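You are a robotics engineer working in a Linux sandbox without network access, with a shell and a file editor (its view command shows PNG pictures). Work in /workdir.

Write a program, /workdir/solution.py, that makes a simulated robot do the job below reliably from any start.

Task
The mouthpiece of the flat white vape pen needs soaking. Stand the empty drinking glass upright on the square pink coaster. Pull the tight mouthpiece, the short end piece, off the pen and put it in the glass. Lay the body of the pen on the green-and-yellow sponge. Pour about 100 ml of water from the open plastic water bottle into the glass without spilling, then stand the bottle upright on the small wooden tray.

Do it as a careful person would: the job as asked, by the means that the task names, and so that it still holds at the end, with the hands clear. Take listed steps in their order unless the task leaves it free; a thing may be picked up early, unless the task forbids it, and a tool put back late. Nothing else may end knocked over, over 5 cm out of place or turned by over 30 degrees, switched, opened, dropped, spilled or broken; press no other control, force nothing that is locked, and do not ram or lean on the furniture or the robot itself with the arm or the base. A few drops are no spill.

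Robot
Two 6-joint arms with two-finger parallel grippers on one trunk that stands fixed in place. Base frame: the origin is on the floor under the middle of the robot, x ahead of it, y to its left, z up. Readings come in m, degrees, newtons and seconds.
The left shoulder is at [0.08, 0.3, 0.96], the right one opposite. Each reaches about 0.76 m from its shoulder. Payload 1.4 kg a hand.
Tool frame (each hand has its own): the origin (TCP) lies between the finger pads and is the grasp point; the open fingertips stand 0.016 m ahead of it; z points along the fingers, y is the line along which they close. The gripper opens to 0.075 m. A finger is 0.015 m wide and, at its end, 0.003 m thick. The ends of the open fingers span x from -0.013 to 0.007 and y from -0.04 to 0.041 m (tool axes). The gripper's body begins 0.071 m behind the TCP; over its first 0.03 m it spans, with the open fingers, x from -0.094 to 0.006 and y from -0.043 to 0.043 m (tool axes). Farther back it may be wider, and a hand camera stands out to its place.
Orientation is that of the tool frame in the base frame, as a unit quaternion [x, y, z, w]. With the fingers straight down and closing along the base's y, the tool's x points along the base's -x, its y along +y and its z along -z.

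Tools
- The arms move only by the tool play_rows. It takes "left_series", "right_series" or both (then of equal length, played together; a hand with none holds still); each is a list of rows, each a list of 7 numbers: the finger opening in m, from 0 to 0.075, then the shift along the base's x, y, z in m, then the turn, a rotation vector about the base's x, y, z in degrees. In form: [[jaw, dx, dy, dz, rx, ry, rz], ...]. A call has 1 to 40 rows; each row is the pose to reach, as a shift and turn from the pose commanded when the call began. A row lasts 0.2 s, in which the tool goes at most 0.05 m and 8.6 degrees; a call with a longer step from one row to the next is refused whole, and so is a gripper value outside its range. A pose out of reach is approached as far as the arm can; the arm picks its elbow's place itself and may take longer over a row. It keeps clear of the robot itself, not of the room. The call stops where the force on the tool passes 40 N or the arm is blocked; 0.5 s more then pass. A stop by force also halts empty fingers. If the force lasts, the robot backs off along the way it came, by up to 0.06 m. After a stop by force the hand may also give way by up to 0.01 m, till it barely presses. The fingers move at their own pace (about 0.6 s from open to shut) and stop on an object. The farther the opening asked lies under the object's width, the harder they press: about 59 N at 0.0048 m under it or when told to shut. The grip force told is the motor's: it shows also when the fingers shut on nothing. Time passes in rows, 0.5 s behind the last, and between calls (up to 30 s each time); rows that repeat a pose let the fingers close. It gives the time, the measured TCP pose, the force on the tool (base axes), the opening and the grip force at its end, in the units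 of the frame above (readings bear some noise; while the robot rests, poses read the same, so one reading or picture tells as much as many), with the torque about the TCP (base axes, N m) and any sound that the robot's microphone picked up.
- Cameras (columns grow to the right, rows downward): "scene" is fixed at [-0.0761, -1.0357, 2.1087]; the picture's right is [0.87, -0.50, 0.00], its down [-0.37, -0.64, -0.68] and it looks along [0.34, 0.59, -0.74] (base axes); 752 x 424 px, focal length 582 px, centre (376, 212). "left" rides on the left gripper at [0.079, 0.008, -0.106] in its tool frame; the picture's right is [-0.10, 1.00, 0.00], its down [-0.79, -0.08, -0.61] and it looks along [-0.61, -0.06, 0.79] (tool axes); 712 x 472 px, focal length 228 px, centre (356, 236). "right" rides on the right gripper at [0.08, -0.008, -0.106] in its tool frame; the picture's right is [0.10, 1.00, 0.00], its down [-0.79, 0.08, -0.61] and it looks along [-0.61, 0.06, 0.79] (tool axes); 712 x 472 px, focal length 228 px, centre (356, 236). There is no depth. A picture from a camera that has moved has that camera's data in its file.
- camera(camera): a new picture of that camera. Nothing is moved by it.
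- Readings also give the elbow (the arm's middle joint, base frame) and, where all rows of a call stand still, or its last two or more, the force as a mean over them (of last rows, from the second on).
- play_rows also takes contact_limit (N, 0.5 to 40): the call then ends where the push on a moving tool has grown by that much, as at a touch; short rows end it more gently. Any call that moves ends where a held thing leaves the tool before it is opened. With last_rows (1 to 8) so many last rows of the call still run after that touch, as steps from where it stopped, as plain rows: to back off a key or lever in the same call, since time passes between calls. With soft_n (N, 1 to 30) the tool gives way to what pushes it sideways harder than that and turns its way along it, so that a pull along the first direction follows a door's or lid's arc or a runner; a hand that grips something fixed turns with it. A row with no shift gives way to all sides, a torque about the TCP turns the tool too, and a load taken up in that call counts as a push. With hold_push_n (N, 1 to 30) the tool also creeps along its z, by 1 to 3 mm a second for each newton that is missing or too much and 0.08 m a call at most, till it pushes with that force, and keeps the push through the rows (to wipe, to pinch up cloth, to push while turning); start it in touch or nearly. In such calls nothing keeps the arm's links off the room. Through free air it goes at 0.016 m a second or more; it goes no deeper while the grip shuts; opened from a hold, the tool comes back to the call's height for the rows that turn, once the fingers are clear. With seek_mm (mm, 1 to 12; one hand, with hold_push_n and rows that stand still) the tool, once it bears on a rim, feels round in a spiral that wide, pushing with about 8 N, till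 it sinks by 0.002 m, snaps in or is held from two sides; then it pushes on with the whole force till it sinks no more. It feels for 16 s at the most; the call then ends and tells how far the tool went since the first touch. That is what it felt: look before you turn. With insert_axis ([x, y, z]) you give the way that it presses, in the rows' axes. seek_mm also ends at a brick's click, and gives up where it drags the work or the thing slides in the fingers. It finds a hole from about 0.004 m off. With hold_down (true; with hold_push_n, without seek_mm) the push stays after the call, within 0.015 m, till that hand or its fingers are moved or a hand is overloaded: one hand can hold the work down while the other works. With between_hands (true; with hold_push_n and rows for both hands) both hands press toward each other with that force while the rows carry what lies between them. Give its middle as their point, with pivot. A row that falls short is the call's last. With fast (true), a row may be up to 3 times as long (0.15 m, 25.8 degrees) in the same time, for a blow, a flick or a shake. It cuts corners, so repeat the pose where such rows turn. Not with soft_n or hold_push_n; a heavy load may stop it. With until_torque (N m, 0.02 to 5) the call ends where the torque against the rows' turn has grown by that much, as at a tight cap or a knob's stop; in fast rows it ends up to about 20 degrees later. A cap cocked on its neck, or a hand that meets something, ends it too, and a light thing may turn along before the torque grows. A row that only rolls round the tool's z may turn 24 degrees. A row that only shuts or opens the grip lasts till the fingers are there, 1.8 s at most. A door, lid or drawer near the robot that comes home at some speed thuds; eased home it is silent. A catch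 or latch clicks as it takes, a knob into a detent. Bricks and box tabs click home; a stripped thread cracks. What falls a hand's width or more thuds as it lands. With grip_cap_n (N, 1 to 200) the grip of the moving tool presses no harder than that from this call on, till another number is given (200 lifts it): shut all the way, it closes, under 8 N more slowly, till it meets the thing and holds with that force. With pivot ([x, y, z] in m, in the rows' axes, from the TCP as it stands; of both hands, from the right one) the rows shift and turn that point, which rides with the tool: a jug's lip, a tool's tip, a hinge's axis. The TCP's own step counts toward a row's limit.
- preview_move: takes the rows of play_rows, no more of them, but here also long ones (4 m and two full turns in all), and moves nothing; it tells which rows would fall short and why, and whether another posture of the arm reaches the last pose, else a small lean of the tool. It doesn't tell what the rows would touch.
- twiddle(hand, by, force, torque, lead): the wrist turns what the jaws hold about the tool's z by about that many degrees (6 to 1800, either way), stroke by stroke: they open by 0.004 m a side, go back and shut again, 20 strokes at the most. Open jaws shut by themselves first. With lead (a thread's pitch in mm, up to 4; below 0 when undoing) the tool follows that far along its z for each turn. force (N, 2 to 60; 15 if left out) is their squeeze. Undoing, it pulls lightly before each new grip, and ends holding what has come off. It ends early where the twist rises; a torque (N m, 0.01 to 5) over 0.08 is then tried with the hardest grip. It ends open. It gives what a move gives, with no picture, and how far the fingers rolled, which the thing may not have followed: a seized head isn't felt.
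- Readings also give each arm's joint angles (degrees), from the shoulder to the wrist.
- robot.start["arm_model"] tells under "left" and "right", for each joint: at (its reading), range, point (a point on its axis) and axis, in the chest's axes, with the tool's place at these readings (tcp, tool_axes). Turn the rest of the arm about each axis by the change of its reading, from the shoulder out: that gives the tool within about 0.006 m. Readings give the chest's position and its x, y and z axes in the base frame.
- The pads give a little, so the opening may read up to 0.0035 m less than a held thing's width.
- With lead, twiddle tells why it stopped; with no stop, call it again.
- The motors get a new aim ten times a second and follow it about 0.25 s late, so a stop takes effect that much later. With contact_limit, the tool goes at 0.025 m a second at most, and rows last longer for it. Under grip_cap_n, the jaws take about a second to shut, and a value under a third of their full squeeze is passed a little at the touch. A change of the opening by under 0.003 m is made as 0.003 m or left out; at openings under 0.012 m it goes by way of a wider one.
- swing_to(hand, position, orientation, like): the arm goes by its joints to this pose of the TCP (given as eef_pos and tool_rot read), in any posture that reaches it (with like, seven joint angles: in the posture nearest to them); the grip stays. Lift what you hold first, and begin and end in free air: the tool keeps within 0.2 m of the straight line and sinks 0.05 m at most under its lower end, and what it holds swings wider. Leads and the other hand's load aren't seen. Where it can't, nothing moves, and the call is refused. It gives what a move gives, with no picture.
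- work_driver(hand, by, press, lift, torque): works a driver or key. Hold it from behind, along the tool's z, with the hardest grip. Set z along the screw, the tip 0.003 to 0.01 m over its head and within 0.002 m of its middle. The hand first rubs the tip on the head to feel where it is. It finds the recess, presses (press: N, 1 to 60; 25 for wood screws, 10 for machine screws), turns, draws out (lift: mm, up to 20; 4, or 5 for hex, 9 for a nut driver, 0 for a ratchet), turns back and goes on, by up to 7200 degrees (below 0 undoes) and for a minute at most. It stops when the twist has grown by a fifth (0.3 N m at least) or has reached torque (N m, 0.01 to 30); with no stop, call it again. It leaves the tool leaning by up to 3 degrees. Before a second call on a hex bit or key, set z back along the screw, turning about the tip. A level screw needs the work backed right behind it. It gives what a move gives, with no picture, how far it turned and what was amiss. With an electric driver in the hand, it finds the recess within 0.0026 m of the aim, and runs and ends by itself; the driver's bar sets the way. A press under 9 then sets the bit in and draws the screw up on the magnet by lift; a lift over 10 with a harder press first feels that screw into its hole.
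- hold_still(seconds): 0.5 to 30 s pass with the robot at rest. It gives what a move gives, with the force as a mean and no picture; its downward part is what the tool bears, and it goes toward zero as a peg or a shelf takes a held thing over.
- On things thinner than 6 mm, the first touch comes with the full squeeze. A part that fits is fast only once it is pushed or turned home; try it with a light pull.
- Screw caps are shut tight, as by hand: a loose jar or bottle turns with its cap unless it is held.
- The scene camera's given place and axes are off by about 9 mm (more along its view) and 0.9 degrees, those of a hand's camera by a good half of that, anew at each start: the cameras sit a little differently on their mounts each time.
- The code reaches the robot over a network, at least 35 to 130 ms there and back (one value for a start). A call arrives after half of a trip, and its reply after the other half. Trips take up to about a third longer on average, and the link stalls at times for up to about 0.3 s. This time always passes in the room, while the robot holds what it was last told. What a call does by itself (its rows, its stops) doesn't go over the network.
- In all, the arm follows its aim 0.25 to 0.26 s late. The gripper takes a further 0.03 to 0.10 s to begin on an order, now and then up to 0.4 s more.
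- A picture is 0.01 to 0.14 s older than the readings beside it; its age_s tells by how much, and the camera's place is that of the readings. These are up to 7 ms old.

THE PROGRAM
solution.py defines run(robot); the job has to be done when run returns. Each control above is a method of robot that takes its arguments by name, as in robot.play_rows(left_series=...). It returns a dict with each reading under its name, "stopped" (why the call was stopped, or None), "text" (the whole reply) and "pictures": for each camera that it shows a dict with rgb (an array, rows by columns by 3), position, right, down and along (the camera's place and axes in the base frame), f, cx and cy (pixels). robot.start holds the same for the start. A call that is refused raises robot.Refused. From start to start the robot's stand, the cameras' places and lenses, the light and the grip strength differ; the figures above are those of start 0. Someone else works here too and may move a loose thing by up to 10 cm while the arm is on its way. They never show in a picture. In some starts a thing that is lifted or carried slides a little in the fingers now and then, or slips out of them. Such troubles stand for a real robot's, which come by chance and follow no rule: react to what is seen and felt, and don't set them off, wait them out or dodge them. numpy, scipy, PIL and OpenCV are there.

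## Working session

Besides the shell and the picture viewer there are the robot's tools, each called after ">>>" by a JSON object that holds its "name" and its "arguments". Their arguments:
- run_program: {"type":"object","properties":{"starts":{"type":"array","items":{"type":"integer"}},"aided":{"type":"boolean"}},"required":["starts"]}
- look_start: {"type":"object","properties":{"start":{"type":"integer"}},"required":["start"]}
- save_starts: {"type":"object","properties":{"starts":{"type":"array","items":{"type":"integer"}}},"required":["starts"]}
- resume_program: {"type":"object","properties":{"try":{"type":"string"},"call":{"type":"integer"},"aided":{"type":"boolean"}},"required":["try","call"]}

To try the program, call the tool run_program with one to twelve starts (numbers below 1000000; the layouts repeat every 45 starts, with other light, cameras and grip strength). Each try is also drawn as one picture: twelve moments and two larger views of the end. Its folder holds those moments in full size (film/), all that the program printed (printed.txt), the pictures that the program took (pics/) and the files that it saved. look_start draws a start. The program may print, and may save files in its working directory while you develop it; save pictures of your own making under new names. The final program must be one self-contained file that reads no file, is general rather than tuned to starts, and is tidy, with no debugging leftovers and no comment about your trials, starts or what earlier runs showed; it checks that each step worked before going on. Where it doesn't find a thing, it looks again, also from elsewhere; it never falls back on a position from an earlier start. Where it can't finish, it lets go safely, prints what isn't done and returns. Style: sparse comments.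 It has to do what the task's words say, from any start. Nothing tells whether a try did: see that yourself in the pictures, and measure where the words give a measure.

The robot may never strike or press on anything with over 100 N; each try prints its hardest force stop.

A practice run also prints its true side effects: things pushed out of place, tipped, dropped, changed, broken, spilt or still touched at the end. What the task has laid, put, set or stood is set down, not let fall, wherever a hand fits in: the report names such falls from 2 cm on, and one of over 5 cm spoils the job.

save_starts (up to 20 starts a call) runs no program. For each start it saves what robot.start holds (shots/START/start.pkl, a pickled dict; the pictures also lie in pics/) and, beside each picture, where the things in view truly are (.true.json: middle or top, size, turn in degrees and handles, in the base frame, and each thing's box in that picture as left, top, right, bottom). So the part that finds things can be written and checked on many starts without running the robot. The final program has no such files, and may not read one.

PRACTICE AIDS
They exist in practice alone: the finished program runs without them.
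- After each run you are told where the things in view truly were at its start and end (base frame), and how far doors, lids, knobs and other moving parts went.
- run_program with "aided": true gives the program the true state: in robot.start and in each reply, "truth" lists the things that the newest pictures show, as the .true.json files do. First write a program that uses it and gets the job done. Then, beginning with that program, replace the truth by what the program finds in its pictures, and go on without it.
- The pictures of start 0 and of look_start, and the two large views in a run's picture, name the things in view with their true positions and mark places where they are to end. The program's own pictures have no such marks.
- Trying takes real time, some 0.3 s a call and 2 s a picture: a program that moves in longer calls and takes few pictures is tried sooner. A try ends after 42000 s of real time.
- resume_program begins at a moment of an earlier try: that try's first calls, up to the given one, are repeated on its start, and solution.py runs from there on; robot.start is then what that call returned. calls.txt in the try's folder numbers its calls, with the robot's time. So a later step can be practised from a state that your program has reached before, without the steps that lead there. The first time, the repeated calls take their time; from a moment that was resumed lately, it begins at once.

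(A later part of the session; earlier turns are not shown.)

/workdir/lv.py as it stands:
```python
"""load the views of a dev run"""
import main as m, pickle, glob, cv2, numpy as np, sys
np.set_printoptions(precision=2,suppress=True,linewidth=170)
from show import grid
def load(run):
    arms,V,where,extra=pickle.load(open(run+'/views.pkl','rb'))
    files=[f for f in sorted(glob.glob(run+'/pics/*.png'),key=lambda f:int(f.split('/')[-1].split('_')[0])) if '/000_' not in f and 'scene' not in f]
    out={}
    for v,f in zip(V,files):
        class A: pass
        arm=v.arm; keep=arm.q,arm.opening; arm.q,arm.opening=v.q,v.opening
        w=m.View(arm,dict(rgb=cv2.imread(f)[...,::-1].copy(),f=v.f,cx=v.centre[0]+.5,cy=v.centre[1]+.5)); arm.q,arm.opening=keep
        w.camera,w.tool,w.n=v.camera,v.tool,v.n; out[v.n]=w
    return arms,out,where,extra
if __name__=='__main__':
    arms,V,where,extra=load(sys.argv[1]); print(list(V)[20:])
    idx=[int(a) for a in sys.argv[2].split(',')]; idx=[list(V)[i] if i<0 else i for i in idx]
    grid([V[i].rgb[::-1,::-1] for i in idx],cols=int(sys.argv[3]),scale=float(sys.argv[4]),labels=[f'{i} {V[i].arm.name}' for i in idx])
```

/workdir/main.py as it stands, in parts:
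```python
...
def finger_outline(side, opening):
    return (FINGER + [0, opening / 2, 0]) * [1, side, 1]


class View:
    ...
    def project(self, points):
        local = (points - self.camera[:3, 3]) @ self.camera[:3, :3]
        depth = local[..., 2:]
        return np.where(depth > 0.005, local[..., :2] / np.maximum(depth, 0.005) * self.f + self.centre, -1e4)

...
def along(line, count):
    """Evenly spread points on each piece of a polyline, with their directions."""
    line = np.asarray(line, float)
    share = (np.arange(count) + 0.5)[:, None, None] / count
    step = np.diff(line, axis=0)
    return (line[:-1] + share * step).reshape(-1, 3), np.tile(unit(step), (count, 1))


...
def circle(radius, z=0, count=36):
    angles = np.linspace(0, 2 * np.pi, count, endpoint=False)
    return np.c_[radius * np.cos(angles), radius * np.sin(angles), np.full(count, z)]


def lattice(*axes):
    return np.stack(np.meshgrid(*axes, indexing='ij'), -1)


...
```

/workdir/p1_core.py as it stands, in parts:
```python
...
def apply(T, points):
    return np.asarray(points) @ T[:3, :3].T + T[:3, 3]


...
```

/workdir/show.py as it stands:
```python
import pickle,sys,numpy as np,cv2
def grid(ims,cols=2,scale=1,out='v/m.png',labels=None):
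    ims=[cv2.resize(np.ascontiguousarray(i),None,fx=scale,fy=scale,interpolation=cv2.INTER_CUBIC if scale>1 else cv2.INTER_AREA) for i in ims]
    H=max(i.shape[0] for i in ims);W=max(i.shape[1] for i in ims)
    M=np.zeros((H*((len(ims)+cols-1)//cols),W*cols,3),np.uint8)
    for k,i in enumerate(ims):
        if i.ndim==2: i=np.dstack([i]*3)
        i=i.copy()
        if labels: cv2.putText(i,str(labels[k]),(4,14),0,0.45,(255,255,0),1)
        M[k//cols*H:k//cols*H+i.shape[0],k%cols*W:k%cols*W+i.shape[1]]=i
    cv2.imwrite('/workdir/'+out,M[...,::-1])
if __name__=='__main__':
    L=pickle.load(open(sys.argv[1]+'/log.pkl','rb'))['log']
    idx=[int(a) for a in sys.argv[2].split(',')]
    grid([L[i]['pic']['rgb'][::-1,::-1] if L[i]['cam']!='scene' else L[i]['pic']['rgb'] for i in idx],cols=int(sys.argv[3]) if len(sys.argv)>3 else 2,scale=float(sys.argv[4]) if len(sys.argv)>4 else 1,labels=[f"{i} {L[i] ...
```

```bash
cd /workdir && cat runs/013_start3/log.txt | cut -c1-210
```

```text
[29] cal 404 0.28 [array([-0.1,  0.1, -0.3, -6.3, -1.6, -0.6]), array([ 0.5,  0. , -0.3, -0.6,  1.8, -2.7])]
[29] find coaster 20 (609 -100 749 h0) [0.74, 0.13, 0.12]
[29] find sponge 20 (447 -91 749 h91) [0.49, 0.37, 0.36]
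[29] find tray 20 (478 -351 749 h0) [0.59, 0.39, 0.31]
[29] find glass 20 (480 -221 749 h0) [0.61, 0.08, 0.06]
[29] find bottle 20 (623 -262 749 h0) [0.46, 0.18, 0.12]
[29] find pen 20 (497 265 749 h-21) [0.71, 0.68, 0.55, 0.21]
[30] grip r (0.04,) o40.1 [ 423. -281. 1021.] F [-3.  1. -2.]
[31] move r 2 [ 401. -188.  941.] off [-2.1  0.9 -0.5] 0.2 F [-4. -2. -1.] o40.1 t41 
[32] find glass 1 (478 -221 749 h0) [0.73, 0.73, 0.09, 0.07]
[33] move r 1 [ 449. -184.  882.] off [-1.5  0.6  1.7] 0.4 F [-8. -3. -0.] o40.1 t43 
[34] find glass 1 (527 -255 749 h0) [0.58, 0.16, 0.1, 0.01]
[35] move r 2 [ 428. -203.  954.] off [ 1.8 -0.7 -0.2] 0.5 F [-8. -3. -3.] o40.1 t46 
[37] move r 2 [ 437. -254.  954.] off [0.4 2.3 0.3] 0.2 F [-4.  1. -2.] o40.1 t49 
[39] move r 2 [ 411. -234.  992.] off [-0.  -0.7  0.8] 0.4 F [ 0. -1. -3.] o40.1 t52 
[40] find glass 3 (533 -260 749 h0) [0.51, 0.16, 0.12]
[41] move r 2 [ 459. -220.  940.] off [-0.   0.1 -1.8] 0.3 F [ 1. -1.  2.] o40.1 t54 
[42] find glass 1 (533 -259 749 h0) [0.68, 0.68, 0.15, 0.14]
[43] move r 1 [ 510. -221.  881.] off [0.3 0.1 1.5] 0.4 F [-6. -0.  0.] o40.1 t56 
[44] find glass 1 (534 -261 749 h0) [0.79, 0.79, 0.18, 0.13]
[45] move r 1 [ 526. -223.  829.] off [ 0.7  0.6 -0.5] 0.5 F [-0.  1.  3.] o40.1 t58 
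[47] grip r (0, 30) o5.4 [ 525. -222.  827.] F [-2.  0.  1.]
[48] move r 2 [ 524. -223.  851.] off [-1.3 -0.8 -0.4] 0.3 F [-0.  0. -6.] o5.4 t63 
[50] move r 2 [590. -63. 863.] off [-1.5  3.   5.5] 0.7 F [-9. -4. -3.] o5.1 t67 
[52] move r 1 [591. -66. 840.] off [-0.3 -0.9  0.8] 0.3 F [-1.  0. -1.] o5.1 t68 
[53] move r 1 [592. -65. 831.] off [ 0.5  0.3 -0.2] 0.4 F [3. 1. 1.] o5.1 t70 
[54] move r 1 [593. -67. 832.] off [ 0.9 -1.3  3.5] 0.2 F [ 8.  5. -0.] o5.1 t70 
[55] move r 1 [592. -67. 832.] off [-0.4 -0.2 -0.6] 0.4 F [4. 2. 0.] o5.1 t72 
[56] grip r (0.03,) o29.9 [593. -67. 832.] F [-2. -1.  0.]
[57] move r 2 [530. -82. 934.] off [ 2.2  0.2 -9. ] 0.8 F [7. 3. 0.] o29.9 t76 
[58] find glass 1 (608 -101 753 h0) [0.72, 0.72, 0.13, 0.13]
[59] grip l (0.04,) o40.1 [ 423.  240. 1010.] F [-4.  0. -2.]
[60] move l 2 [403. 298. 880.] off [-3.1 -1.6 -1. ] 0.5 F [-1. -1.  2.] o40.1 t79 
[61] find pen 1 (497 266 749 h-22) [0.75, 0.75, 0.72, 0.68]
[62] move l 1 [441. 285. 811.] off [ 0.  -1.6  0.8] 0.1 F [-6.  1.  1.] o40.1 t82 
[63] find pen 1 (498 264 749 h-22) [0.72, 0.72, 0.68, 0.59]
[64] move l 1 [464. 278. 773.] off [-0.3  0.5  0.2] 0.4 F [-3.  1.  1.] o40.1 t84 
[65] move l 1 [466. 276. 765.] off [ 1.7 -1.1  0.1] 0.4 F [-2.  1.  1.] o40.1 t85 
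[66] move l 1 [465. 277. 765.] off [ 1.  -0.7  2.6] 0.1 F [2. 0. 5.] o40.1 t86 
[68] grip l (0,) o21.1 [465. 276. 765.] F [1. 0. 4.]
[69] move l 1 [444. 286. 795.] off [-4.2  2.7 -5.2] 1.0 F [ 4. -1. -1.] o21.1 t89 
[71] grip r (0.04,) o40.1 [527. -83. 933.] F [ 0. -0. -1.]
[72] move r 2 [ 403. -176.  975.] off [ 2.2 -2.3  4.8] 1.0 F [ 3. -2. -0.] o40.1 t94 
[73] move l 2 [457. -24. 895.] off [ 1.3 -1.1  0.9] 0.2 F [-4.  2. -0.] o21.1 t99 
[74] move r 1 [ 406. -156.  960.] off [-2.1  3.  -1.5] 0.5 F [ 0. -2.  3.] o40.1 t100 
[75] move r 1 [ 410. -160.  960.] off [ 1.6 -1.9 -1.3] 0.4 F [-3.  2. -2.] o40.1 t101 
[76] move r 1 [ 408. -157.  964.] off [-0.1  1.5  2. ] 0.5 F [ 3. -0.  2.] o40.1 t102 
[77] move r 1 [ 409. -159.  961.] off [ 1.  -0.7 -0.6] 0.4 F [-4.  2. -1.] o40.1 t104 
[80] move r 1 [ 427. -109.  934.] off [-1.3  0.6  0.3] 0.2 F [-5. -1. -1.] o40.1 t106 
[83] move r 1 [442. -77. 916.] off [ 0.4 -0.4  0.3] 0.2 F [-4. -2.  1.] o40.1 t107 
[86] grip r (0,) o11.2 [443. -77. 915.] F [-3. -1.  1.]
[88] move l 1 [460. -22. 896.] off [ 2.6  2.5 -0.1] 0.5 F [-1. -0.  3.] o21.1 t111 
[88] move r 1 [445. -78. 916.] off [ 1.9 -1.4  0.6] 0.4 F [-2.  1. -0.] o11.2 t111 
[89] move l 1 [459. -21. 894.] off [ 1.6  3.3 -1.9] 0.7 F [-1. -3.  2.] o21.1 t112 
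[89] move r 1 [443. -79. 915.] off [-0.3 -1.9 -0.7] 0.5 F [ 6.  3. -3.] o11.2 t112 
[90] move l 1 [459. -20. 893.] off [ 1.7  3.6 -2.3] 1.1 F [-4. -3.  2.] o21.1 t114 
[90] move r 1 [443. -79. 915.] off [-0.2 -2.1 -0.5] 0.6 F [-1.  3. -4.] o11.2 t114 
[91] move l 1 [477.  17. 874.] off [ 19.2  40.9 -21.5] 10.0 F [0. 0. 2.] o21.1 t115 
[91] move r 1 [444. -83. 920.] off [ 0.9 -6.7  4.9] 0.8 F [ 4.  1. -2.] o11.2 t115 
```

```bash
cd /workdir && python lv.py runs/013_start3 49,63,70,78,81,82,87,92,93 3 0.75
```

```text
[32, 34, 36, 38, 40, 42, 44, 46, 49, 51, 58, 61, 63, 67, 70, 78, 79, 81, 82, 84, 85, 87, 92, 93]
```

View /workdir/v/m.png

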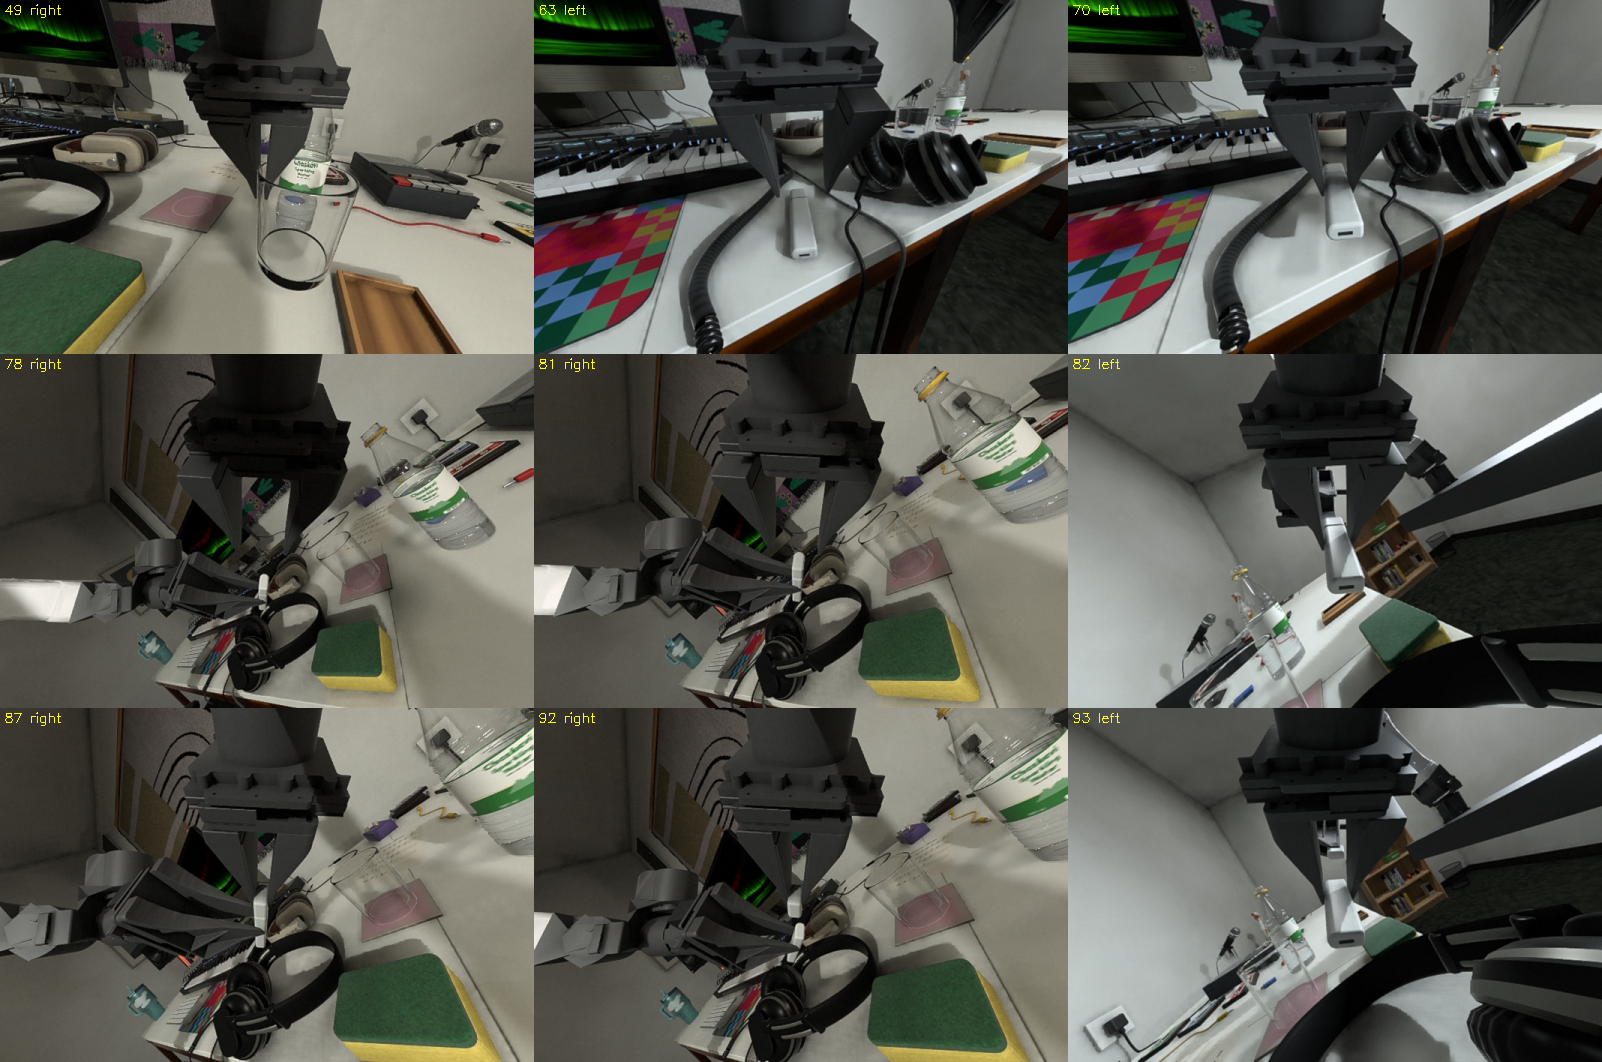

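```bash
cd /workdir && cat > t16.py <<'E'
from lv import *
arms,V,where,extra=load('runs/013_start3')
def crop(v,mid,r,pts=(),S=520,gain=1,gamma=1):
    k=S/2/r; M=np.array([[-k,0,S/2+k*mid[0]],[0,-k,S/2+k*mid[1]]]); im=cv2.warpAffine(v.rgb,M,(S,S),flags=cv2.INTER_CUBIC); im=np.uint8(np.clip(255*gain*(im/255)**gamma,0,255))
    for P in pts:
        for p in v.project(P)@M[:,:2].T+M[:,2]: cv2.circle(im,tuple(np.round(p).astype(int)),1,(255,0,0),-1)
    return im
if __name__=='__main__':
  L=V[85].tool; F=[m.apply(L,m.along(m.finger_outline(s,.0211),5)[0]) for s in(1,-1)]
  pen=L@extra['pen']; box=m.apply(pen,m.lattice([-.083,0,.025],[-.011,.011],[0,.012]).reshape(-1,3))
  grid([crop(V[84],V[84].project(m.apply(L,[-.02,0,-.03])),110,F+[box],gamma=.55),crop(V[85],V[85].project(L[:3,3]),80,[box],gamma=.7),crop(V[92],V[92].project(V[92].tool[:3,3]),60,gamma=.6)],cols=3)
E
python t16.py
```

```text
(no output)
```

```bash
cd /workdir && ls && wc -l p[0-9]_*.py && cat p1_core.py p2_rig.py
```

```text
__pycache__
ba.py
ba2.py
ba3.py
build.sh
cache.py
dev.py
devrun.py
fing.py
fing2.py
fr.py
fr2.py
fr3.py
k2.py
kin.py
lv.py
main.py
mont.py
off.py
p1_core.py
p2_rig.py
p3_calib.py
p4_find.py
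p5_cell.py
p6_job.py
pics
plot.py
rec.py
resp.py
runs
shots
show.py
sol_dev.py
solution.py
start0
t1.py
t10.py
t11.py
t12.py
t13.py
t14.py
t15.py
t16.py
t2.py
t3.py
t4.py
t5.py
t6.py
t7.py
t8.py
t9.py
tab.py
v
v1.py
  174 p1_core.py
   69 p2_rig.py
  195 p3_calib.py
  149 p4_find.py
  169 p5_cell.py
  114 p6_job.py
  870 total
"""Soak the vape pen's mouthpiece: glass on the coaster, mouthpiece in the glass, pen on the sponge, pour, bottle on the tray."""
import itertools

import cv2
import numpy as np
from scipy import ndimage, sparse
from scipy.spatial import cKDTree
from scipy.spatial.transform import Rotation

X, Y, Z = np.eye(3)
OPEN = 0.075
TIP = 0.016
# Outline of the +y finger in tool axes, y counted from its pad: front edge, tip, back edge.
FINGER = np.array([[6, 21.1, -46.5], [6, 6.8, -11.7], [6, 2.5, 12.2], [5, 1.3, 15.6],
                   [3, 0.5, 16.4], [-7, 0.5, 16.2], [-28.7, 0.5, -11]]) / 1000
JOINTS = [0, 1, 3, 4, 5, 6]
LINK_WEIGHTS = np.array([14, 10, 5, 4, 7])
STIFFNESS = np.array([80, 80, 80, 12, 10, 10])
FRICTION = np.radians([0.24, 0.58, 0.5, 0.35, 0.3, 0.25])


class Failed(Exception):
    """A step can't be finished."""


class Retry(Failed):
    """A step went wrong in a way that a new attempt may mend."""


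# ---------------------------------------------------------------- geometry

def unit(v):
    return v / np.linalg.norm(v, axis=-1, keepdims=True)


def matrix(vector):
    return Rotation.from_rotvec(vector).as_matrix()


def turn(axis, degrees):
    return matrix(np.radians(degrees) * np.asarray(axis, float))


def rotvec(R):
    return Rotation.from_matrix(R).as_rotvec()


def heading(v):
    return np.degrees(np.arctan2(v[1], v[0]))


def level(degrees):
    return turn(Z, degrees)[:, 0]


def wrap(degrees, period=360):
    return (degrees + period / 2) % period - period / 2


def facing(yaw, pitch, roll=0):
    """Tool axes: pitch 0 points the fingers down, pitch 90 level along yaw."""
    return turn(Z, yaw) @ turn(Y, 180 - pitch) @ turn(Z, roll)


def pose(position, axes=np.eye(3)):
    T = np.eye(4)
    T[:3, :3], T[:3, 3] = axes, position
    return T


def shifted(T, by):
    return pose(T[:3, 3] + by, T[:3, :3])


def apply(T, points):
    return np.asarray(points) @ T[:3, :3].T + T[:3, 3]


def blend(A, B, share):
    R = matrix(share * rotvec(B[:3, :3] @ A[:3, :3].T))
    return pose(A[:3, 3] + share * (B[:3, 3] - A[:3, 3]), R @ A[:3, :3])


def gap(A, B):
    """Distance (m) and angle (degrees) between two poses."""
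    return np.linalg.norm(A[:3, 3] - B[:3, 3]), np.degrees(np.linalg.norm(rotvec(A[:3, :3] @ B[:3, :3].T)))


inv = np.linalg.inv


# ---------------------------------------------------------------- arms

class Arm:
    """One arm. 'Told' poses are those of the readings; all other poses are true ones, after calibration."""

    def __init__(self, name, start):
        model, chest = start['arm_model'][name], np.array(start['chest position'])
        self.name = name
        self.side = 1 if name == 'left' else -1
        self.home = np.radians(model['at'])[JOINTS]
        self.range = np.radians(model['range'])[JOINTS]
        self.points = np.array(model['point'])[JOINTS] + chest
        self.axes = unit(np.array(model['axis'])[JOINTS])
        self.tool = pose(chest + model['tcp'], Rotation.from_matrix(np.transpose(model['tool_axes'])).as_matrix())
        self.base, self.offset, self.flex = np.eye(4), np.zeros(6), np.zeros(6)
        self.sense, self.push = np.zeros(6), np.zeros(3)
        self.read(start)
        self.command = self.told
        self.jaw = OPEN
        self.mount = inv(self.told) @ camera_pose(start['pictures'][name])

    def read(self, reply):
        name = self.name
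        self.told = pose(reply[name + '_eef_pos'], Rotation.from_quat(reply[name + '_tool_rot']).as_matrix())
        self.q = self.solve(self.chain, self.told, np.radians(reply[name + '_joint angles'])[JOINTS])[0]
        self.pose = self.actual(self.q)[0]
        self.opening = reply[name + '_opening']
        self.force = np.array(reply.get(name + '_mean force', reply[name + '_ft_force']))

    def chain(self, q, T=np.eye(4)):
        """Tool pose, and each joint's point and axis."""
        points, axes = [], []
        for R, point, axis in zip(matrix(self.axes * (q - self.home)[:, None]), self.points, self.axes):
            points.append(apply(T, point))
            axes.append(T[:3, :3] @ axis)
            T = T @ pose(point - R @ point, R)
        return T @ self.tool, np.array(points), np.array(axes)

    def burden(self, q):
        """Torque that the arm's own weight puts on each joint."""
        tool, points, axes = self.chain(q)
        centres = np.vstack([(points[1:4] + points[2:5]) / 2, points[5], apply(tool, [-0.04, 0, -0.09])])
        torques = np.einsum('jlk,jk->jl', np.cross(centres - points[:, None], -Z), axes)
        return np.triu(torques, -1) @ LINK_WEIGHTS

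    def actual(self, q, play=0):
        """The chain as it truly stands at these readings."""
        return self.chain(q + self.offset + self.flex * self.burden(q) + play, self.base)

    def lag(self, q, push):
        """How far the joints trail their aim through friction, and through a force that the hand exerts."""
        tool, points, axes = self.chain(q)
        return FRICTION * self.sense + np.cross(axes, tool[:3, 3] - points) @ push / STIFFNESS

    def solve(self, model, T, q, margin=-0.05):
        """Joint readings for a pose, and whether they reach it."""
        for _ in range(60):
            now, points, axes = model(q)
            miss = np.r_[T[:3, 3] - now[:3, 3], 0.2 * rotvec(T[:3, :3] @ now[:3, :3].T)]
            if np.linalg.norm(miss) < 2e-5:
                return q, True
            J = np.vstack([np.cross(axes, now[:3, 3] - points).T, 0.2 * axes.T])
            step = J.T @ np.linalg.solve(J @ J.T + 5e-5 * np.eye(6), miss)
            q = np.clip(q + step * min(1, 0.3 / np.abs(step).max()), self.range[:, 0] + margin, self.range[:, 1] - margin)
        return q, False

    def slack(self, *poses):
        """Degrees that the joints keep from their limits (and the elbow from being straight) over these poses."""
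        q, least = self.home, np.inf
        for T in poses:
            q, reached = self.solve(self.actual, T, q)
            if not reached:
                return -1
            least = min(least, (q - self.range[:, 0]).min(), (self.range[:, 1] - q).min(), q[2] - np.radians(22))
        return np.degrees(least)

    def bearing(self, point):
        return heading(point - self.points[0])


def camera_pose(picture):
    axes = np.transpose([picture['right'], picture['down'], picture['along']])
    return pose(picture['position'], Rotation.from_matrix(axes).as_matrix())


class Rig:
    """Moves the arms through true poses and takes pictures."""

    def __init__(self, robot):
        self.robot = robot
        self.left, self.right = Arm('left', robot.start), Arm('right', robot.start)
        self.arms = (self.left, self.right)
        self.time = robot.start['time_s']

    def play(self, commands, **options):
        """Send told poses, a list for each arm; gives why the robot stopped early, if it did."""
        count = max(map(len, commands.values()))
        tracks = [[arm.command] + poses + poses[-1:] * (count - len(poses)) for arm, poses in commands.items()]
        rows = []
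        for n in range(count):
            parts = 1 + int(max(max(np.divide(gap(track[n], track[n + 1]), (0.048, 8.3))) for track in tracks))
            rows += [[blend(track[n], track[n + 1], (k + 1) / parts) for track in tracks] for k in range(parts)]
        for first in range(0, len(rows), 40):
            batch = dict(zip(commands, zip(*rows[first:first + 40])))
            reply = self.robot.play_rows(**options, **{arm.name + '_series': [
                [float(arm.jaw), *(T[:3, 3] - arm.command[:3, 3]).tolist(),
                 *np.degrees(rotvec(T[:3, :3] @ arm.command[:3, :3].T)).tolist()] for T in poses] for arm, poses in batch.items()})
            self.note(reply)
            for arm, poses in batch.items():
                arm.command = poses[-1]
                if reply['stopped']:
                    arm.command, arm.sense = arm.told, np.zeros(6)
            if reply['stopped']:
                return reply['stopped']
        return None

    def note(self, reply):
        self.time = reply['time_s']
        for arm in self.arms:
            arm.read(reply)

    def move(self, routes, speed=0.12, spin=22, pushes=None, **options):
        """Ease each arm through its poses along straight lines; pushes are the forces that the hands take up meanwhile."""
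        commands = {}
        for arm, route in routes.items():
            q, start, commands[arm] = arm.q, arm.pose, []
            lead = arm.solve(arm.chain, arm.command, q)[0] - q - arm.lag(q, arm.push)
            push = (pushes or {}).get(arm, arm.push)
            for goal in route if isinstance(route, list) else [route]:
                rows = int(5 * max(np.divide(gap(start, goal), (speed, spin)))) + (2 if push is arm.push else 5)
                for share in np.arange(1, rows + 1) / rows:
                    before, q = q, arm.solve(arm.actual, blend(start, goal, share ** 2 * (3 - 2 * share)), q, margin=0.01)[0]
                    arm.sense = np.clip(arm.sense + (q - before) / 0.001, -1, 1)
                    commands[arm].append(arm.chain(q + lead + arm.lag(q, arm.push + share * (push - arm.push)))[0])
                start, arm.push = goal, push
        return self.play(commands, **options)

    def settle(self, arm, goal, within=0.0016, **options):
        """Move, then correct for what the soft joints leave."""
        for _ in range(4):
            stop = self.move({arm: goal}, **options)
            goal = goal[-1] if isinstance(goal, list) else goal
            if stop or gap(arm.pose, goal)[0] < within:
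                return stop
        return None

    def grip(self, arm, jaw, force=200):
        arm.jaw = jaw
        self.play({arm: [arm.command] * 2}, grip_cap_n=force)

    def look(self, arm):
        return View(arm, self.robot.camera(camera=arm.name)['pictures'][arm.name])
```

```bash
cd /workdir && cat p3_calib.py p4_find.py
```

```text
# ---------------------------------------------------------------- pictures

def finger_outline(side, opening):
    return (FINGER + [0, opening / 2, 0]) * [1, side, 1]


class View:
    """A hand camera's picture together with the arm's state."""

    def __init__(self, arm, picture):
        self.arm, self.q, self.opening = arm, arm.q, arm.opening
        self.rgb = picture['rgb']
        self.f, self.centre = picture['f'], np.array([picture['cx'], picture['cy']]) - 0.5
        smooth = cv2.GaussianBlur(self.rgb.astype(np.float32), (0, 0), 0.6) + 6
        bright = smooth.sum(2)
        logs = np.log(smooth / np.median(smooth[bright >= np.percentile(bright, 70)], 0))
        self.shade, self.tint = logs.mean(2), (logs[..., 0] - logs[..., 1]) + 1j * (logs[..., 2] - logs[..., 1])
        self.locate()

    def locate(self):
        self.tool = self.arm.actual(self.q)[0]
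        self.camera = self.tool @ self.arm.mount
        hidden = np.zeros(self.rgb.shape[:2], np.uint8)
        body = list(itertools.product((-0.09, 0.007), (-0.05, 0.05), (-0.061, -0.09)))
        motor = list(itertools.product((-0.07, -0.02), (-0.033, 0.033), (-0.07, -0.16)))
        for part in [body, motor] + [np.vstack([finger_outline(side, self.opening), [
                (x, side * (self.opening / 2 + y), -0.065) for x in (-0.09, 0.007) for y in (0, 0.027)]]) for side in (1, -1)]:
            corners = self.project(apply(self.tool, part))
            cv2.fillConvexPoly(hidden, cv2.convexHull(np.round(corners).astype(np.int32)), 1)
        self.free = 1 - cv2.dilate(hidden, np.ones((5, 5), np.uint8))
        self.free[:2] = self.free[-2:] = self.free[:, :2] = self.free[:, -2:] = 0

    def project(self, points):
        local = (points - self.camera[:3, 3]) @ self.camera[:3, :3]
        depth = local[..., 2:]
        return np.where(depth > 0.005, local[..., :2] / np.maximum(depth, 0.005) * self.f + self.centre, -1e4)

    def rays(self, pixels):
        flat = (np.asarray(pixels) - self.centre) / self.f
        return unit(np.concatenate([flat, np.ones_like(flat[..., :1])], -1)) @ self.camera[:3, :3].T


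def sample(image, pixels):
    """Bilinear lookup; zero outside the picture."""
    flat = pixels.astype(np.float32).reshape(-1, pixels.shape[-2], 2)
    return cv2.remap(image, flat, None, cv2.INTER_LINEAR).reshape(pixels.shape[:-1])


def along(line, count):
    """Evenly spread points on each piece of a polyline, with their directions."""
    line = np.asarray(line, float)
    share = (np.arange(count) + 0.5)[:, None, None] / count
    step = np.diff(line, axis=0)
    return (line[:-1] + share * step).reshape(-1, 3), np.tile(unit(step), (count, 1))


def climb(score, start, steps, rounds=12):
    """Pattern search for the best parameters; score takes rows of them."""
    best, steps = np.array(start, float), np.array(steps, float)
    grid = np.array(list(itertools.product(*[(0, -1, 1) if step else (0,) for step in steps])))
    for _ in range(rounds):
        trials = best + grid * steps
        scores = score(trials)
        best, steps = trials[scores.argmax()], steps * (0.9 if scores.argmax() else 0.5)
    return best, scores.max()


# ---------------------------------------------------------------- calibration

def fit_mount(arm, views):
    """Shift the camera on its mount until the open fingers appear where they are seen."""
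    view = views[0]
    points, normals = [], []
    for side in (1, -1):
        spots, directions = along(finger_outline(side, view.opening)[:6], 6)
        a, b = (view.project(apply(view.tool, p)) for p in (spots, spots + 0.001 * directions))
        points.append(spots)
        normals.append(side * unit(b - a)[:, ::-1] * [-1, 1])
    points, normals = np.vstack(points), np.vstack(normals)

    def score(shifts, reach):
        pixels = view.project(apply(view.tool, points - shifts[:, None]))
        steps = [sample(v.shade, pixels + reach * normals) - sample(v.shade, pixels - reach * normals) for v in views]
        return np.tanh(np.maximum(steps, 0)).mean((0, 2))

    grid = np.array(list(itertools.product(np.arange(-0.022, 0.0221, 0.002), repeat=3)))
    rough = grid[score(grid, 3).argmax()]
    shift, quality = climb(lambda shifts: score(shifts, 1.2), rough, [0.0015] * 3)
    if quality > 0.15:
        arm.mount = shifted(arm.mount, shift)
    return quality > 0.15


def feature_tracks(views):
    """Spots seen in several pictures: for each sighting its view, its track and its pixel."""
    sift = cv2.SIFT_create(1500, contrastThreshold=0.02, enable_precise_upscale=True)
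    features = []
    for view in views:
        grey = np.uint8(255 * (view.rgb.mean(2) / 255) ** 0.7)
        keys, codes = sift.detectAndCompute(grey, cv2.erode(view.free, np.ones((15, 15), np.uint8)))
        features.append((np.array([key.pt for key in keys]), np.sqrt(codes / codes.sum(1, keepdims=True))))
    first = np.cumsum([0] + [len(pixels) for pixels, _ in features])
    links = []
    for i, j in itertools.combinations(range(len(views)), 2):
        alike = features[i][1] @ features[j][1].T
        a, b = np.arange(len(alike)), alike.argmax(1)
        best, mutual = alike[a, b], alike.argmax(0)[b] == a
        alike[a, b] = 0
        keep = mutual & (1 - best < 0.56 * (1 - alike.max(1)))
        a, b = a[keep], b[keep]
        if len(a) < 20:
            continue
        flat = [(features[k][0][n] - views[k].centre) / views[k].f for k, n in ((i, a), (j, b))]
        agree = cv2.findEssentialMat(*flat, np.eye(3), cv2.USAC_MAGSAC, 0.999, 1.5 / views[i].f)[1]
        if agree is not None and agree.sum() >= 20:
            links.append(np.c_[first[i] + a, first[j] + b][agree.ravel() > 0])
    if not links:
        raise Failed('the pictures share no features to calibrate on')
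    links = np.vstack(links)
    graph = sparse.coo_matrix((np.ones(len(links)), links.T), shape=(first[-1], first[-1]))
    track = sparse.csgraph.connected_components(graph, directed=False)[1]
    seen_in = np.repeat(np.arange(len(views)), np.diff(first))
    sightings = np.bincount(track)
    distinct = np.bincount(np.unique(np.c_[track, seen_in], axis=0)[:, 0])
    keep = ((sightings >= 3) & (sightings == distinct))[track]
    return seen_in[keep], np.unique(track[keep], return_inverse=True)[1], np.vstack([p for p, _ in features])[keep]


def block_rows(blocks, column, width):
    """Sparse matrix with one block in each row of blocks."""
    return sparse.bsr_matrix((blocks, column, np.arange(len(blocks) + 1)),
                             shape=(len(blocks) * blocks.shape[1], width * blocks.shape[2])).tocsr()


def calibrate(arms, views):
    """Bundle adjustment for the joints' zero offsets and the cameras' mounts; gives the room's points and the error."""
    mount_spread = [0.0005 if fit_mount(arm, [v for v in views if v.arm is arm]) else 0.005 for arm in arms]
    for view in views:
        view.locate()
    seen_in, track, pixels = feature_tracks(views)
    f, count = views[0].f, track.max() + 1
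    flat = (pixels - views[0].centre) / f
    mounts = [arm.mount for arm in arms]
    # Unknowns of an arm: joint offsets, flex, its camera's turn and shift, its shift at home. Of a picture: the joints' play.
    spread = np.concatenate([np.repeat([0.012, 0.05, 0.003, 0.007, s, 0.002], [3, 3, 6, 3, 3, 3]) for s in mount_spread]
                            + [[0.0015] * 6 * len(views)])
    guess, points = np.zeros(len(spread)), None
    for tolerance in (40, 30, 20, 10, 5, 3, 2, 1.5, 1, 1, 0.7, 0.7, 0.7, 0.7):
        for arm, mount, own in zip(arms, mounts, guess[:21 * len(arms)].reshape(-1, 21).copy()):
            arm.offset, arm.flex, arm.base = own[:6], own[6:12], np.eye(4)
            arm.mount = pose(own[15:18], matrix(own[12:15])) @ mount
            arm.base = pose(own[18:] + (arm.tool - arm.actual(arm.home)[0])[:3, 3])
        cameras, effect = np.zeros((len(views), 4, 4)), np.zeros((len(views), 6, len(guess)))
        for k, view in enumerate(views):
            arm = view.arm
            own, play = 21 * arms.index(arm), 21 * len(arms) + 6 * k
            tool, pivots, axes = arm.actual(view.q, guess[play:play + 6])
            cameras[k] = tool @ arm.mount
            joints = np.c_[axes, np.cross(axes, cameras[k, :3, 3] - pivots)]
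            at_home = np.c_[0 * axes, np.cross(arm.axes, arm.tool[:3, 3] - arm.points)]
            R = tool[:3, :3].T
            effect[k, :, own:own + 21] = np.vstack([
                joints - at_home, joints * arm.burden(view.q)[:, None] - at_home * arm.burden(arm.home)[:, None],
                np.c_[R, np.cross(R, cameras[k, :3, 3] - tool[:3, 3])], np.c_[0 * R, R], np.eye(6)[3:]]).T
            effect[k, :, play:play + 6] = joints.T
        R, eye = cameras[seen_in, :3, :3], cameras[seen_in, :3, 3]
        if points is None:
            rays = unit(np.einsum('nij,nj->ni', R, np.c_[flat, np.ones(len(flat))]))
            points = np.array([ndimage.mean(c, track, range(count)) for c in (eye + 0.5 * rays).T]).T
        offsets = points[track] - eye
        local = np.einsum('nji,nj->ni', R, offsets)
        depth = np.maximum(local[:, 2:], 0.03)
        miss = f * (local[:, :2] / depth - flat)
        error = np.linalg.norm(miss, axis=1)
        weight = 2 * (local[:, 2] > 0.05) / np.hypot(1, error / tolerance) * np.where(error > 6 * tolerance, 0.05, 1)
        slope = np.concatenate([np.tile(np.eye(2), (len(flat), 1, 1)), -(local[:, :2] / depth)[..., None]], 2)
        by_point = (f * weight / depth[:, 0])[:, None, None] * slope @ R.transpose(0, 2, 1)
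        Jc = block_rows(np.concatenate([np.cross(by_point, offsets[:, None]), -by_point], 2), seen_in, len(views))
        Jp = block_rows(by_point, track, count)
        normal = np.tile(100 * np.eye(3), (count, 1, 1))
        np.add.at(normal, track, by_point.transpose(0, 2, 1) @ by_point)
        loose, link = block_rows(inv(normal), np.arange(count), count), Jc.T @ Jp
        miss, effect = (miss * weight[:, None]).ravel(), effect.reshape(-1, len(guess))
        step = -np.linalg.solve(effect.T @ (Jc.T @ Jc - link @ loose @ link.T).toarray() @ effect + np.diag(spread ** -2),
                                effect.T @ (Jc.T @ miss - link @ (loose @ (Jp.T @ miss))) + guess / spread ** 2)
        points = points - (loose @ (Jp.T @ miss + link.T @ (effect @ step))).reshape(-1, 3)
        guess += step
    for arm in arms:
        arm.pose = arm.actual(arm.q)[0]
    for view, camera in zip(views, cameras):
        view.locate()
        view.camera = camera
    return points[ndimage.maximum(error, track, range(count)) < 1], np.median(error)


# ---------------------------------------------------------------- things

def coloured(hue, strength):
    def cue(view):
        off = np.angle(view.tint * np.exp(-1j * np.radians(hue)), deg=True)
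        vivid = np.interp(np.abs(view.tint) / strength, [0, 1, 2.8, 4], [0, 1, 1, 0])
        return (vivid * np.exp(-(off / 28) ** 2) * (view.shade > -2.1)).astype(np.float32)
    return cue


def thin_lines(view):
    return np.tanh(cv2.morphologyEx(view.shade, cv2.MORPH_BLACKHAT, np.ones((5, 5), np.uint8)) / 0.25)


def circle(radius, z=0, count=36):
    angles = np.linspace(0, 2 * np.pi, count, endpoint=False)
    return np.c_[radius * np.cos(angles), radius * np.sin(angles), np.full(count, z)]


def lattice(*axes):
    return np.stack(np.meshgrid(*axes, indexing='ij'), -1)


def rectangle(back, front, width, margin):
    """Pairs of points just inside and outside a rectangle's sides."""
    corners = np.array([(back, -width / 2, 0), (front, -width / 2, 0), (front, width / 2, 0), (back, width / 2, 0)])
    pairs = []
    for a, b in zip(corners, np.roll(corners, -1, 0)):
        spots = a + np.linspace(0.15, 0.85, int(3 + 80 * np.linalg.norm(b - a)))[:, None] * (b - a)
        inward = np.cross(Z, unit(b - a))
        pairs.append(np.stack([spots + margin * inward, spots - margin * inward], 1))
    return np.concatenate(pairs)


class Thing:
    """How a thing looks: pairs of points round a level face of it, with its cue stronger at the first of each pair."""

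    def __init__(self, name, height, cue, pairs, period, least, bulk, respond=lambda step: step):
        self.name, self.height, self.cue, self.pairs = name, height, cue, pairs
        self.guesses = 8 if period == 360 else 3
        self.period, self.least, self.bulk, self.respond = period, least, np.reshape(bulk, (-1, 3)), respond

    def search(self, views, centre, reach, step=0.002):
        """The likeliest poses on a level map round centre."""
        pairs = self.pairs(1.6)
        pad = int(np.linalg.norm(pairs, axis=2).max() / step) + 2
        size = 2 * np.round(np.array(reach) / step).astype(int) + 1
        xs, ys = (c + step * (np.arange(n + 2 * pad) - n // 2 - pad) for c, n in zip(centre, size))
        grid = lattice(xs, ys, centre[2] + self.height)[:, :, 0]
        total, weight = 0, 1e-6
        for view in views:
            pixels = view.project(grid)
            seen = sample(view.free, pixels) / np.square(grid - view.camera[:3, 3]).sum(2)
            total, weight = total + seen * sample(self.cue(view), pixels), weight + seen
        chart = np.where(weight > 1e-3, total / weight, np.nan).astype(np.float32)
        angles, scores = np.arange(0, self.period or 1, 5), []
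        for angle in angles:
            cells = pad + np.round(pairs @ turn(Z, angle).T / step).astype(int)[..., :2]
            scores.append(sum(np.nan_to_num(self.respond(np.subtract(*(chart[a:a + size[0], b:b + size[1]] for a, b in pair))))
                              for pair in cells))
        scores = np.array(scores)
        peaks = np.argwhere(scores == ndimage.maximum_filter(scores, 9, mode=('wrap', 'nearest', 'nearest')))
        peaks = peaks[np.argsort(-scores[tuple(peaks.T)])[:self.guesses]]
        return [pose([xs[i + pad], ys[j + pad], centre[2]], turn(Z, angles[k])) for k, i, j in peaks]

    def find(self, views, centre, reach, expected=()):
        """The best matching pose near centre, or None."""
        place, quality = max((self.fit(views, start) for start in [*expected, *self.search(views, centre, reach)]),
                             key=lambda fit: fit[1])
        return place if quality > self.least else None

    def fit(self, views, start, free=(1, 1, 0, 0, 0, 1)):
        """Refine a pose by the free shifts and turns in its own axes; gives it and how well it matches."""
        points = (self.pairs(1) + self.height * Z).reshape(-1, 3)
        views = [view for view in views if sample(view.free, view.project(apply(start, points))).mean() > 0.3]
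        if not views:
            return start, 0
        cues = [self.cue(view) for view in views]

        def measure(trials):
            moved = apply(start, points @ matrix(trials[:, 3:]).transpose(0, 2, 1) + trials[:, None, :3])
            total, weight = 0, 0
            for view, cue in zip(views, cues):
                pixels = view.project(moved)
                values, seen = sample(cue, pixels), sample(view.free, pixels)
                seen = seen[:, ::2] * seen[:, 1::2] / np.square(moved[0].mean(0) - view.camera[:3, 3]).sum()
                total, weight = total + seen * self.respond(values[:, ::2] - values[:, 1::2]), weight + seen
            return (total / np.maximum(weight, 1e-6)).sum(1) / np.maximum((weight > 0).sum(1), 0.3 * len(points))

        best, quality = climb(measure, np.zeros(6), np.multiply(free, [0.002] * 3 + [0.035] * 2 + [0.035 * bool(self.period)]))
        return start @ pose(best[:3], matrix(best[3:])), quality


def rim_pairs(scale):
    return np.concatenate([np.stack([circle(0.0385), circle(0.0385 + side * 0.003 * scale)], 1) for side in (1, -1)])


def ring_pairs(scale):
    return np.concatenate([np.stack([circle(0.0145, count=16), circle(0.0145 + out, up, 16)], 1)
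                           for out, up in ((0.012, 0), (0, 0.012), (0, -0.012))])


def pen_pairs(scale):
    seam = [[(side * 0.003 * scale, y, 0), (0, y, 0)] for side in (1, -1) for y in np.linspace(-0.007, 0.007, 5)]
    return np.concatenate([rectangle(-0.083, 0.025, 0.021, 0.002 * scale), seam])


def slab(length, width, height):
    return lattice(np.linspace(-length / 2, length / 2, 12), np.linspace(-width / 2, width / 2, 9), height)


def bottle_radius(height):
    return np.interp(height, [0.125, 0.185, 0.195, 0.21], [0.032, 0.014, 0.016, 0.012])


def glass_radius(height):
    return np.interp(height, [0, 0.092], [0.033, 0.04])


COASTER = Thing('coaster', 0.002, coloured(20, 0.14), lambda s: rectangle(-0.045, 0.045, 0.09, 0.004), 90, 0.2, slab(0.1, 0.1, 0))
SPONGE = Thing('sponge', 0.032, coloured(213, 0.3), lambda s: rectangle(-0.044, 0.044, 0.058, 0.003), 180, 0.3, slab(0.09, 0.06, 0.032))
TRAY = Thing('tray', 0.009, coloured(-52, 0.4), lambda s: rectangle(-0.06, 0.06, 0.08, 0.002 * s), 180, 0.3, slab(0.12, 0.08, 0.012))
GLASS = Thing('glass', 0.091, thin_lines, rim_pairs, 0, 0.2, [circle(glass_radius(h), h, 24) for h in np.linspace(0, 0.092, 8)])
BOTTLE = Thing('bottle', 0.195, coloured(-72, 0.7), ring_pairs, 0, 0.15, [circle(bottle_radius(h), h, 20) for h in np.linspace(0, 0.213, 18)])
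PEN = Thing('pen', 0.009, lambda view: view.shade, pen_pairs, 360, 0.5, slab(0.02, 0.02, 0), lambda step: np.tanh(step / 0.08) * (step < 0.7))
THINGS = (COASTER, SPONGE, TRAY, GLASS, BOTTLE, PEN)


def table_height(points):
    """The lowest crowded layer among the points in front of the robot."""
    heights = points[points[:, 0] < 0.95, 2]
    levels = np.arange(0.6, 0.9, 0.001)
    crowd = (np.abs(heights - levels[:, None]) < 0.005).sum(1)
    return np.median(heights[np.abs(heights - levels[np.argmax(crowd > 0.6 * crowd.max())]) < 0.008])


def dark_clutter(views, table):
    """Places over the table that look black from all sides."""
    grid = lattice(np.arange(0.25, 0.85, 0.008), np.arange(-0.6, 0.6, 0.008), table + np.arange(0.006, 0.12, 0.008))
    seen = dark = 0
    for view in views:
        pixels = view.project(grid)
        free = sample(view.free, pixels).astype(int)
        seen, dark = seen + free, dark + free * (sample(view.shade, pixels) < -1.1)
    black = (seen >= 4) & (dark >= 0.9 * seen)
    black[:np.argmax((dark < 0.5 * seen)[:, :, 0].mean(1) > 0.5) + 1] = False
    return grid[black]
```

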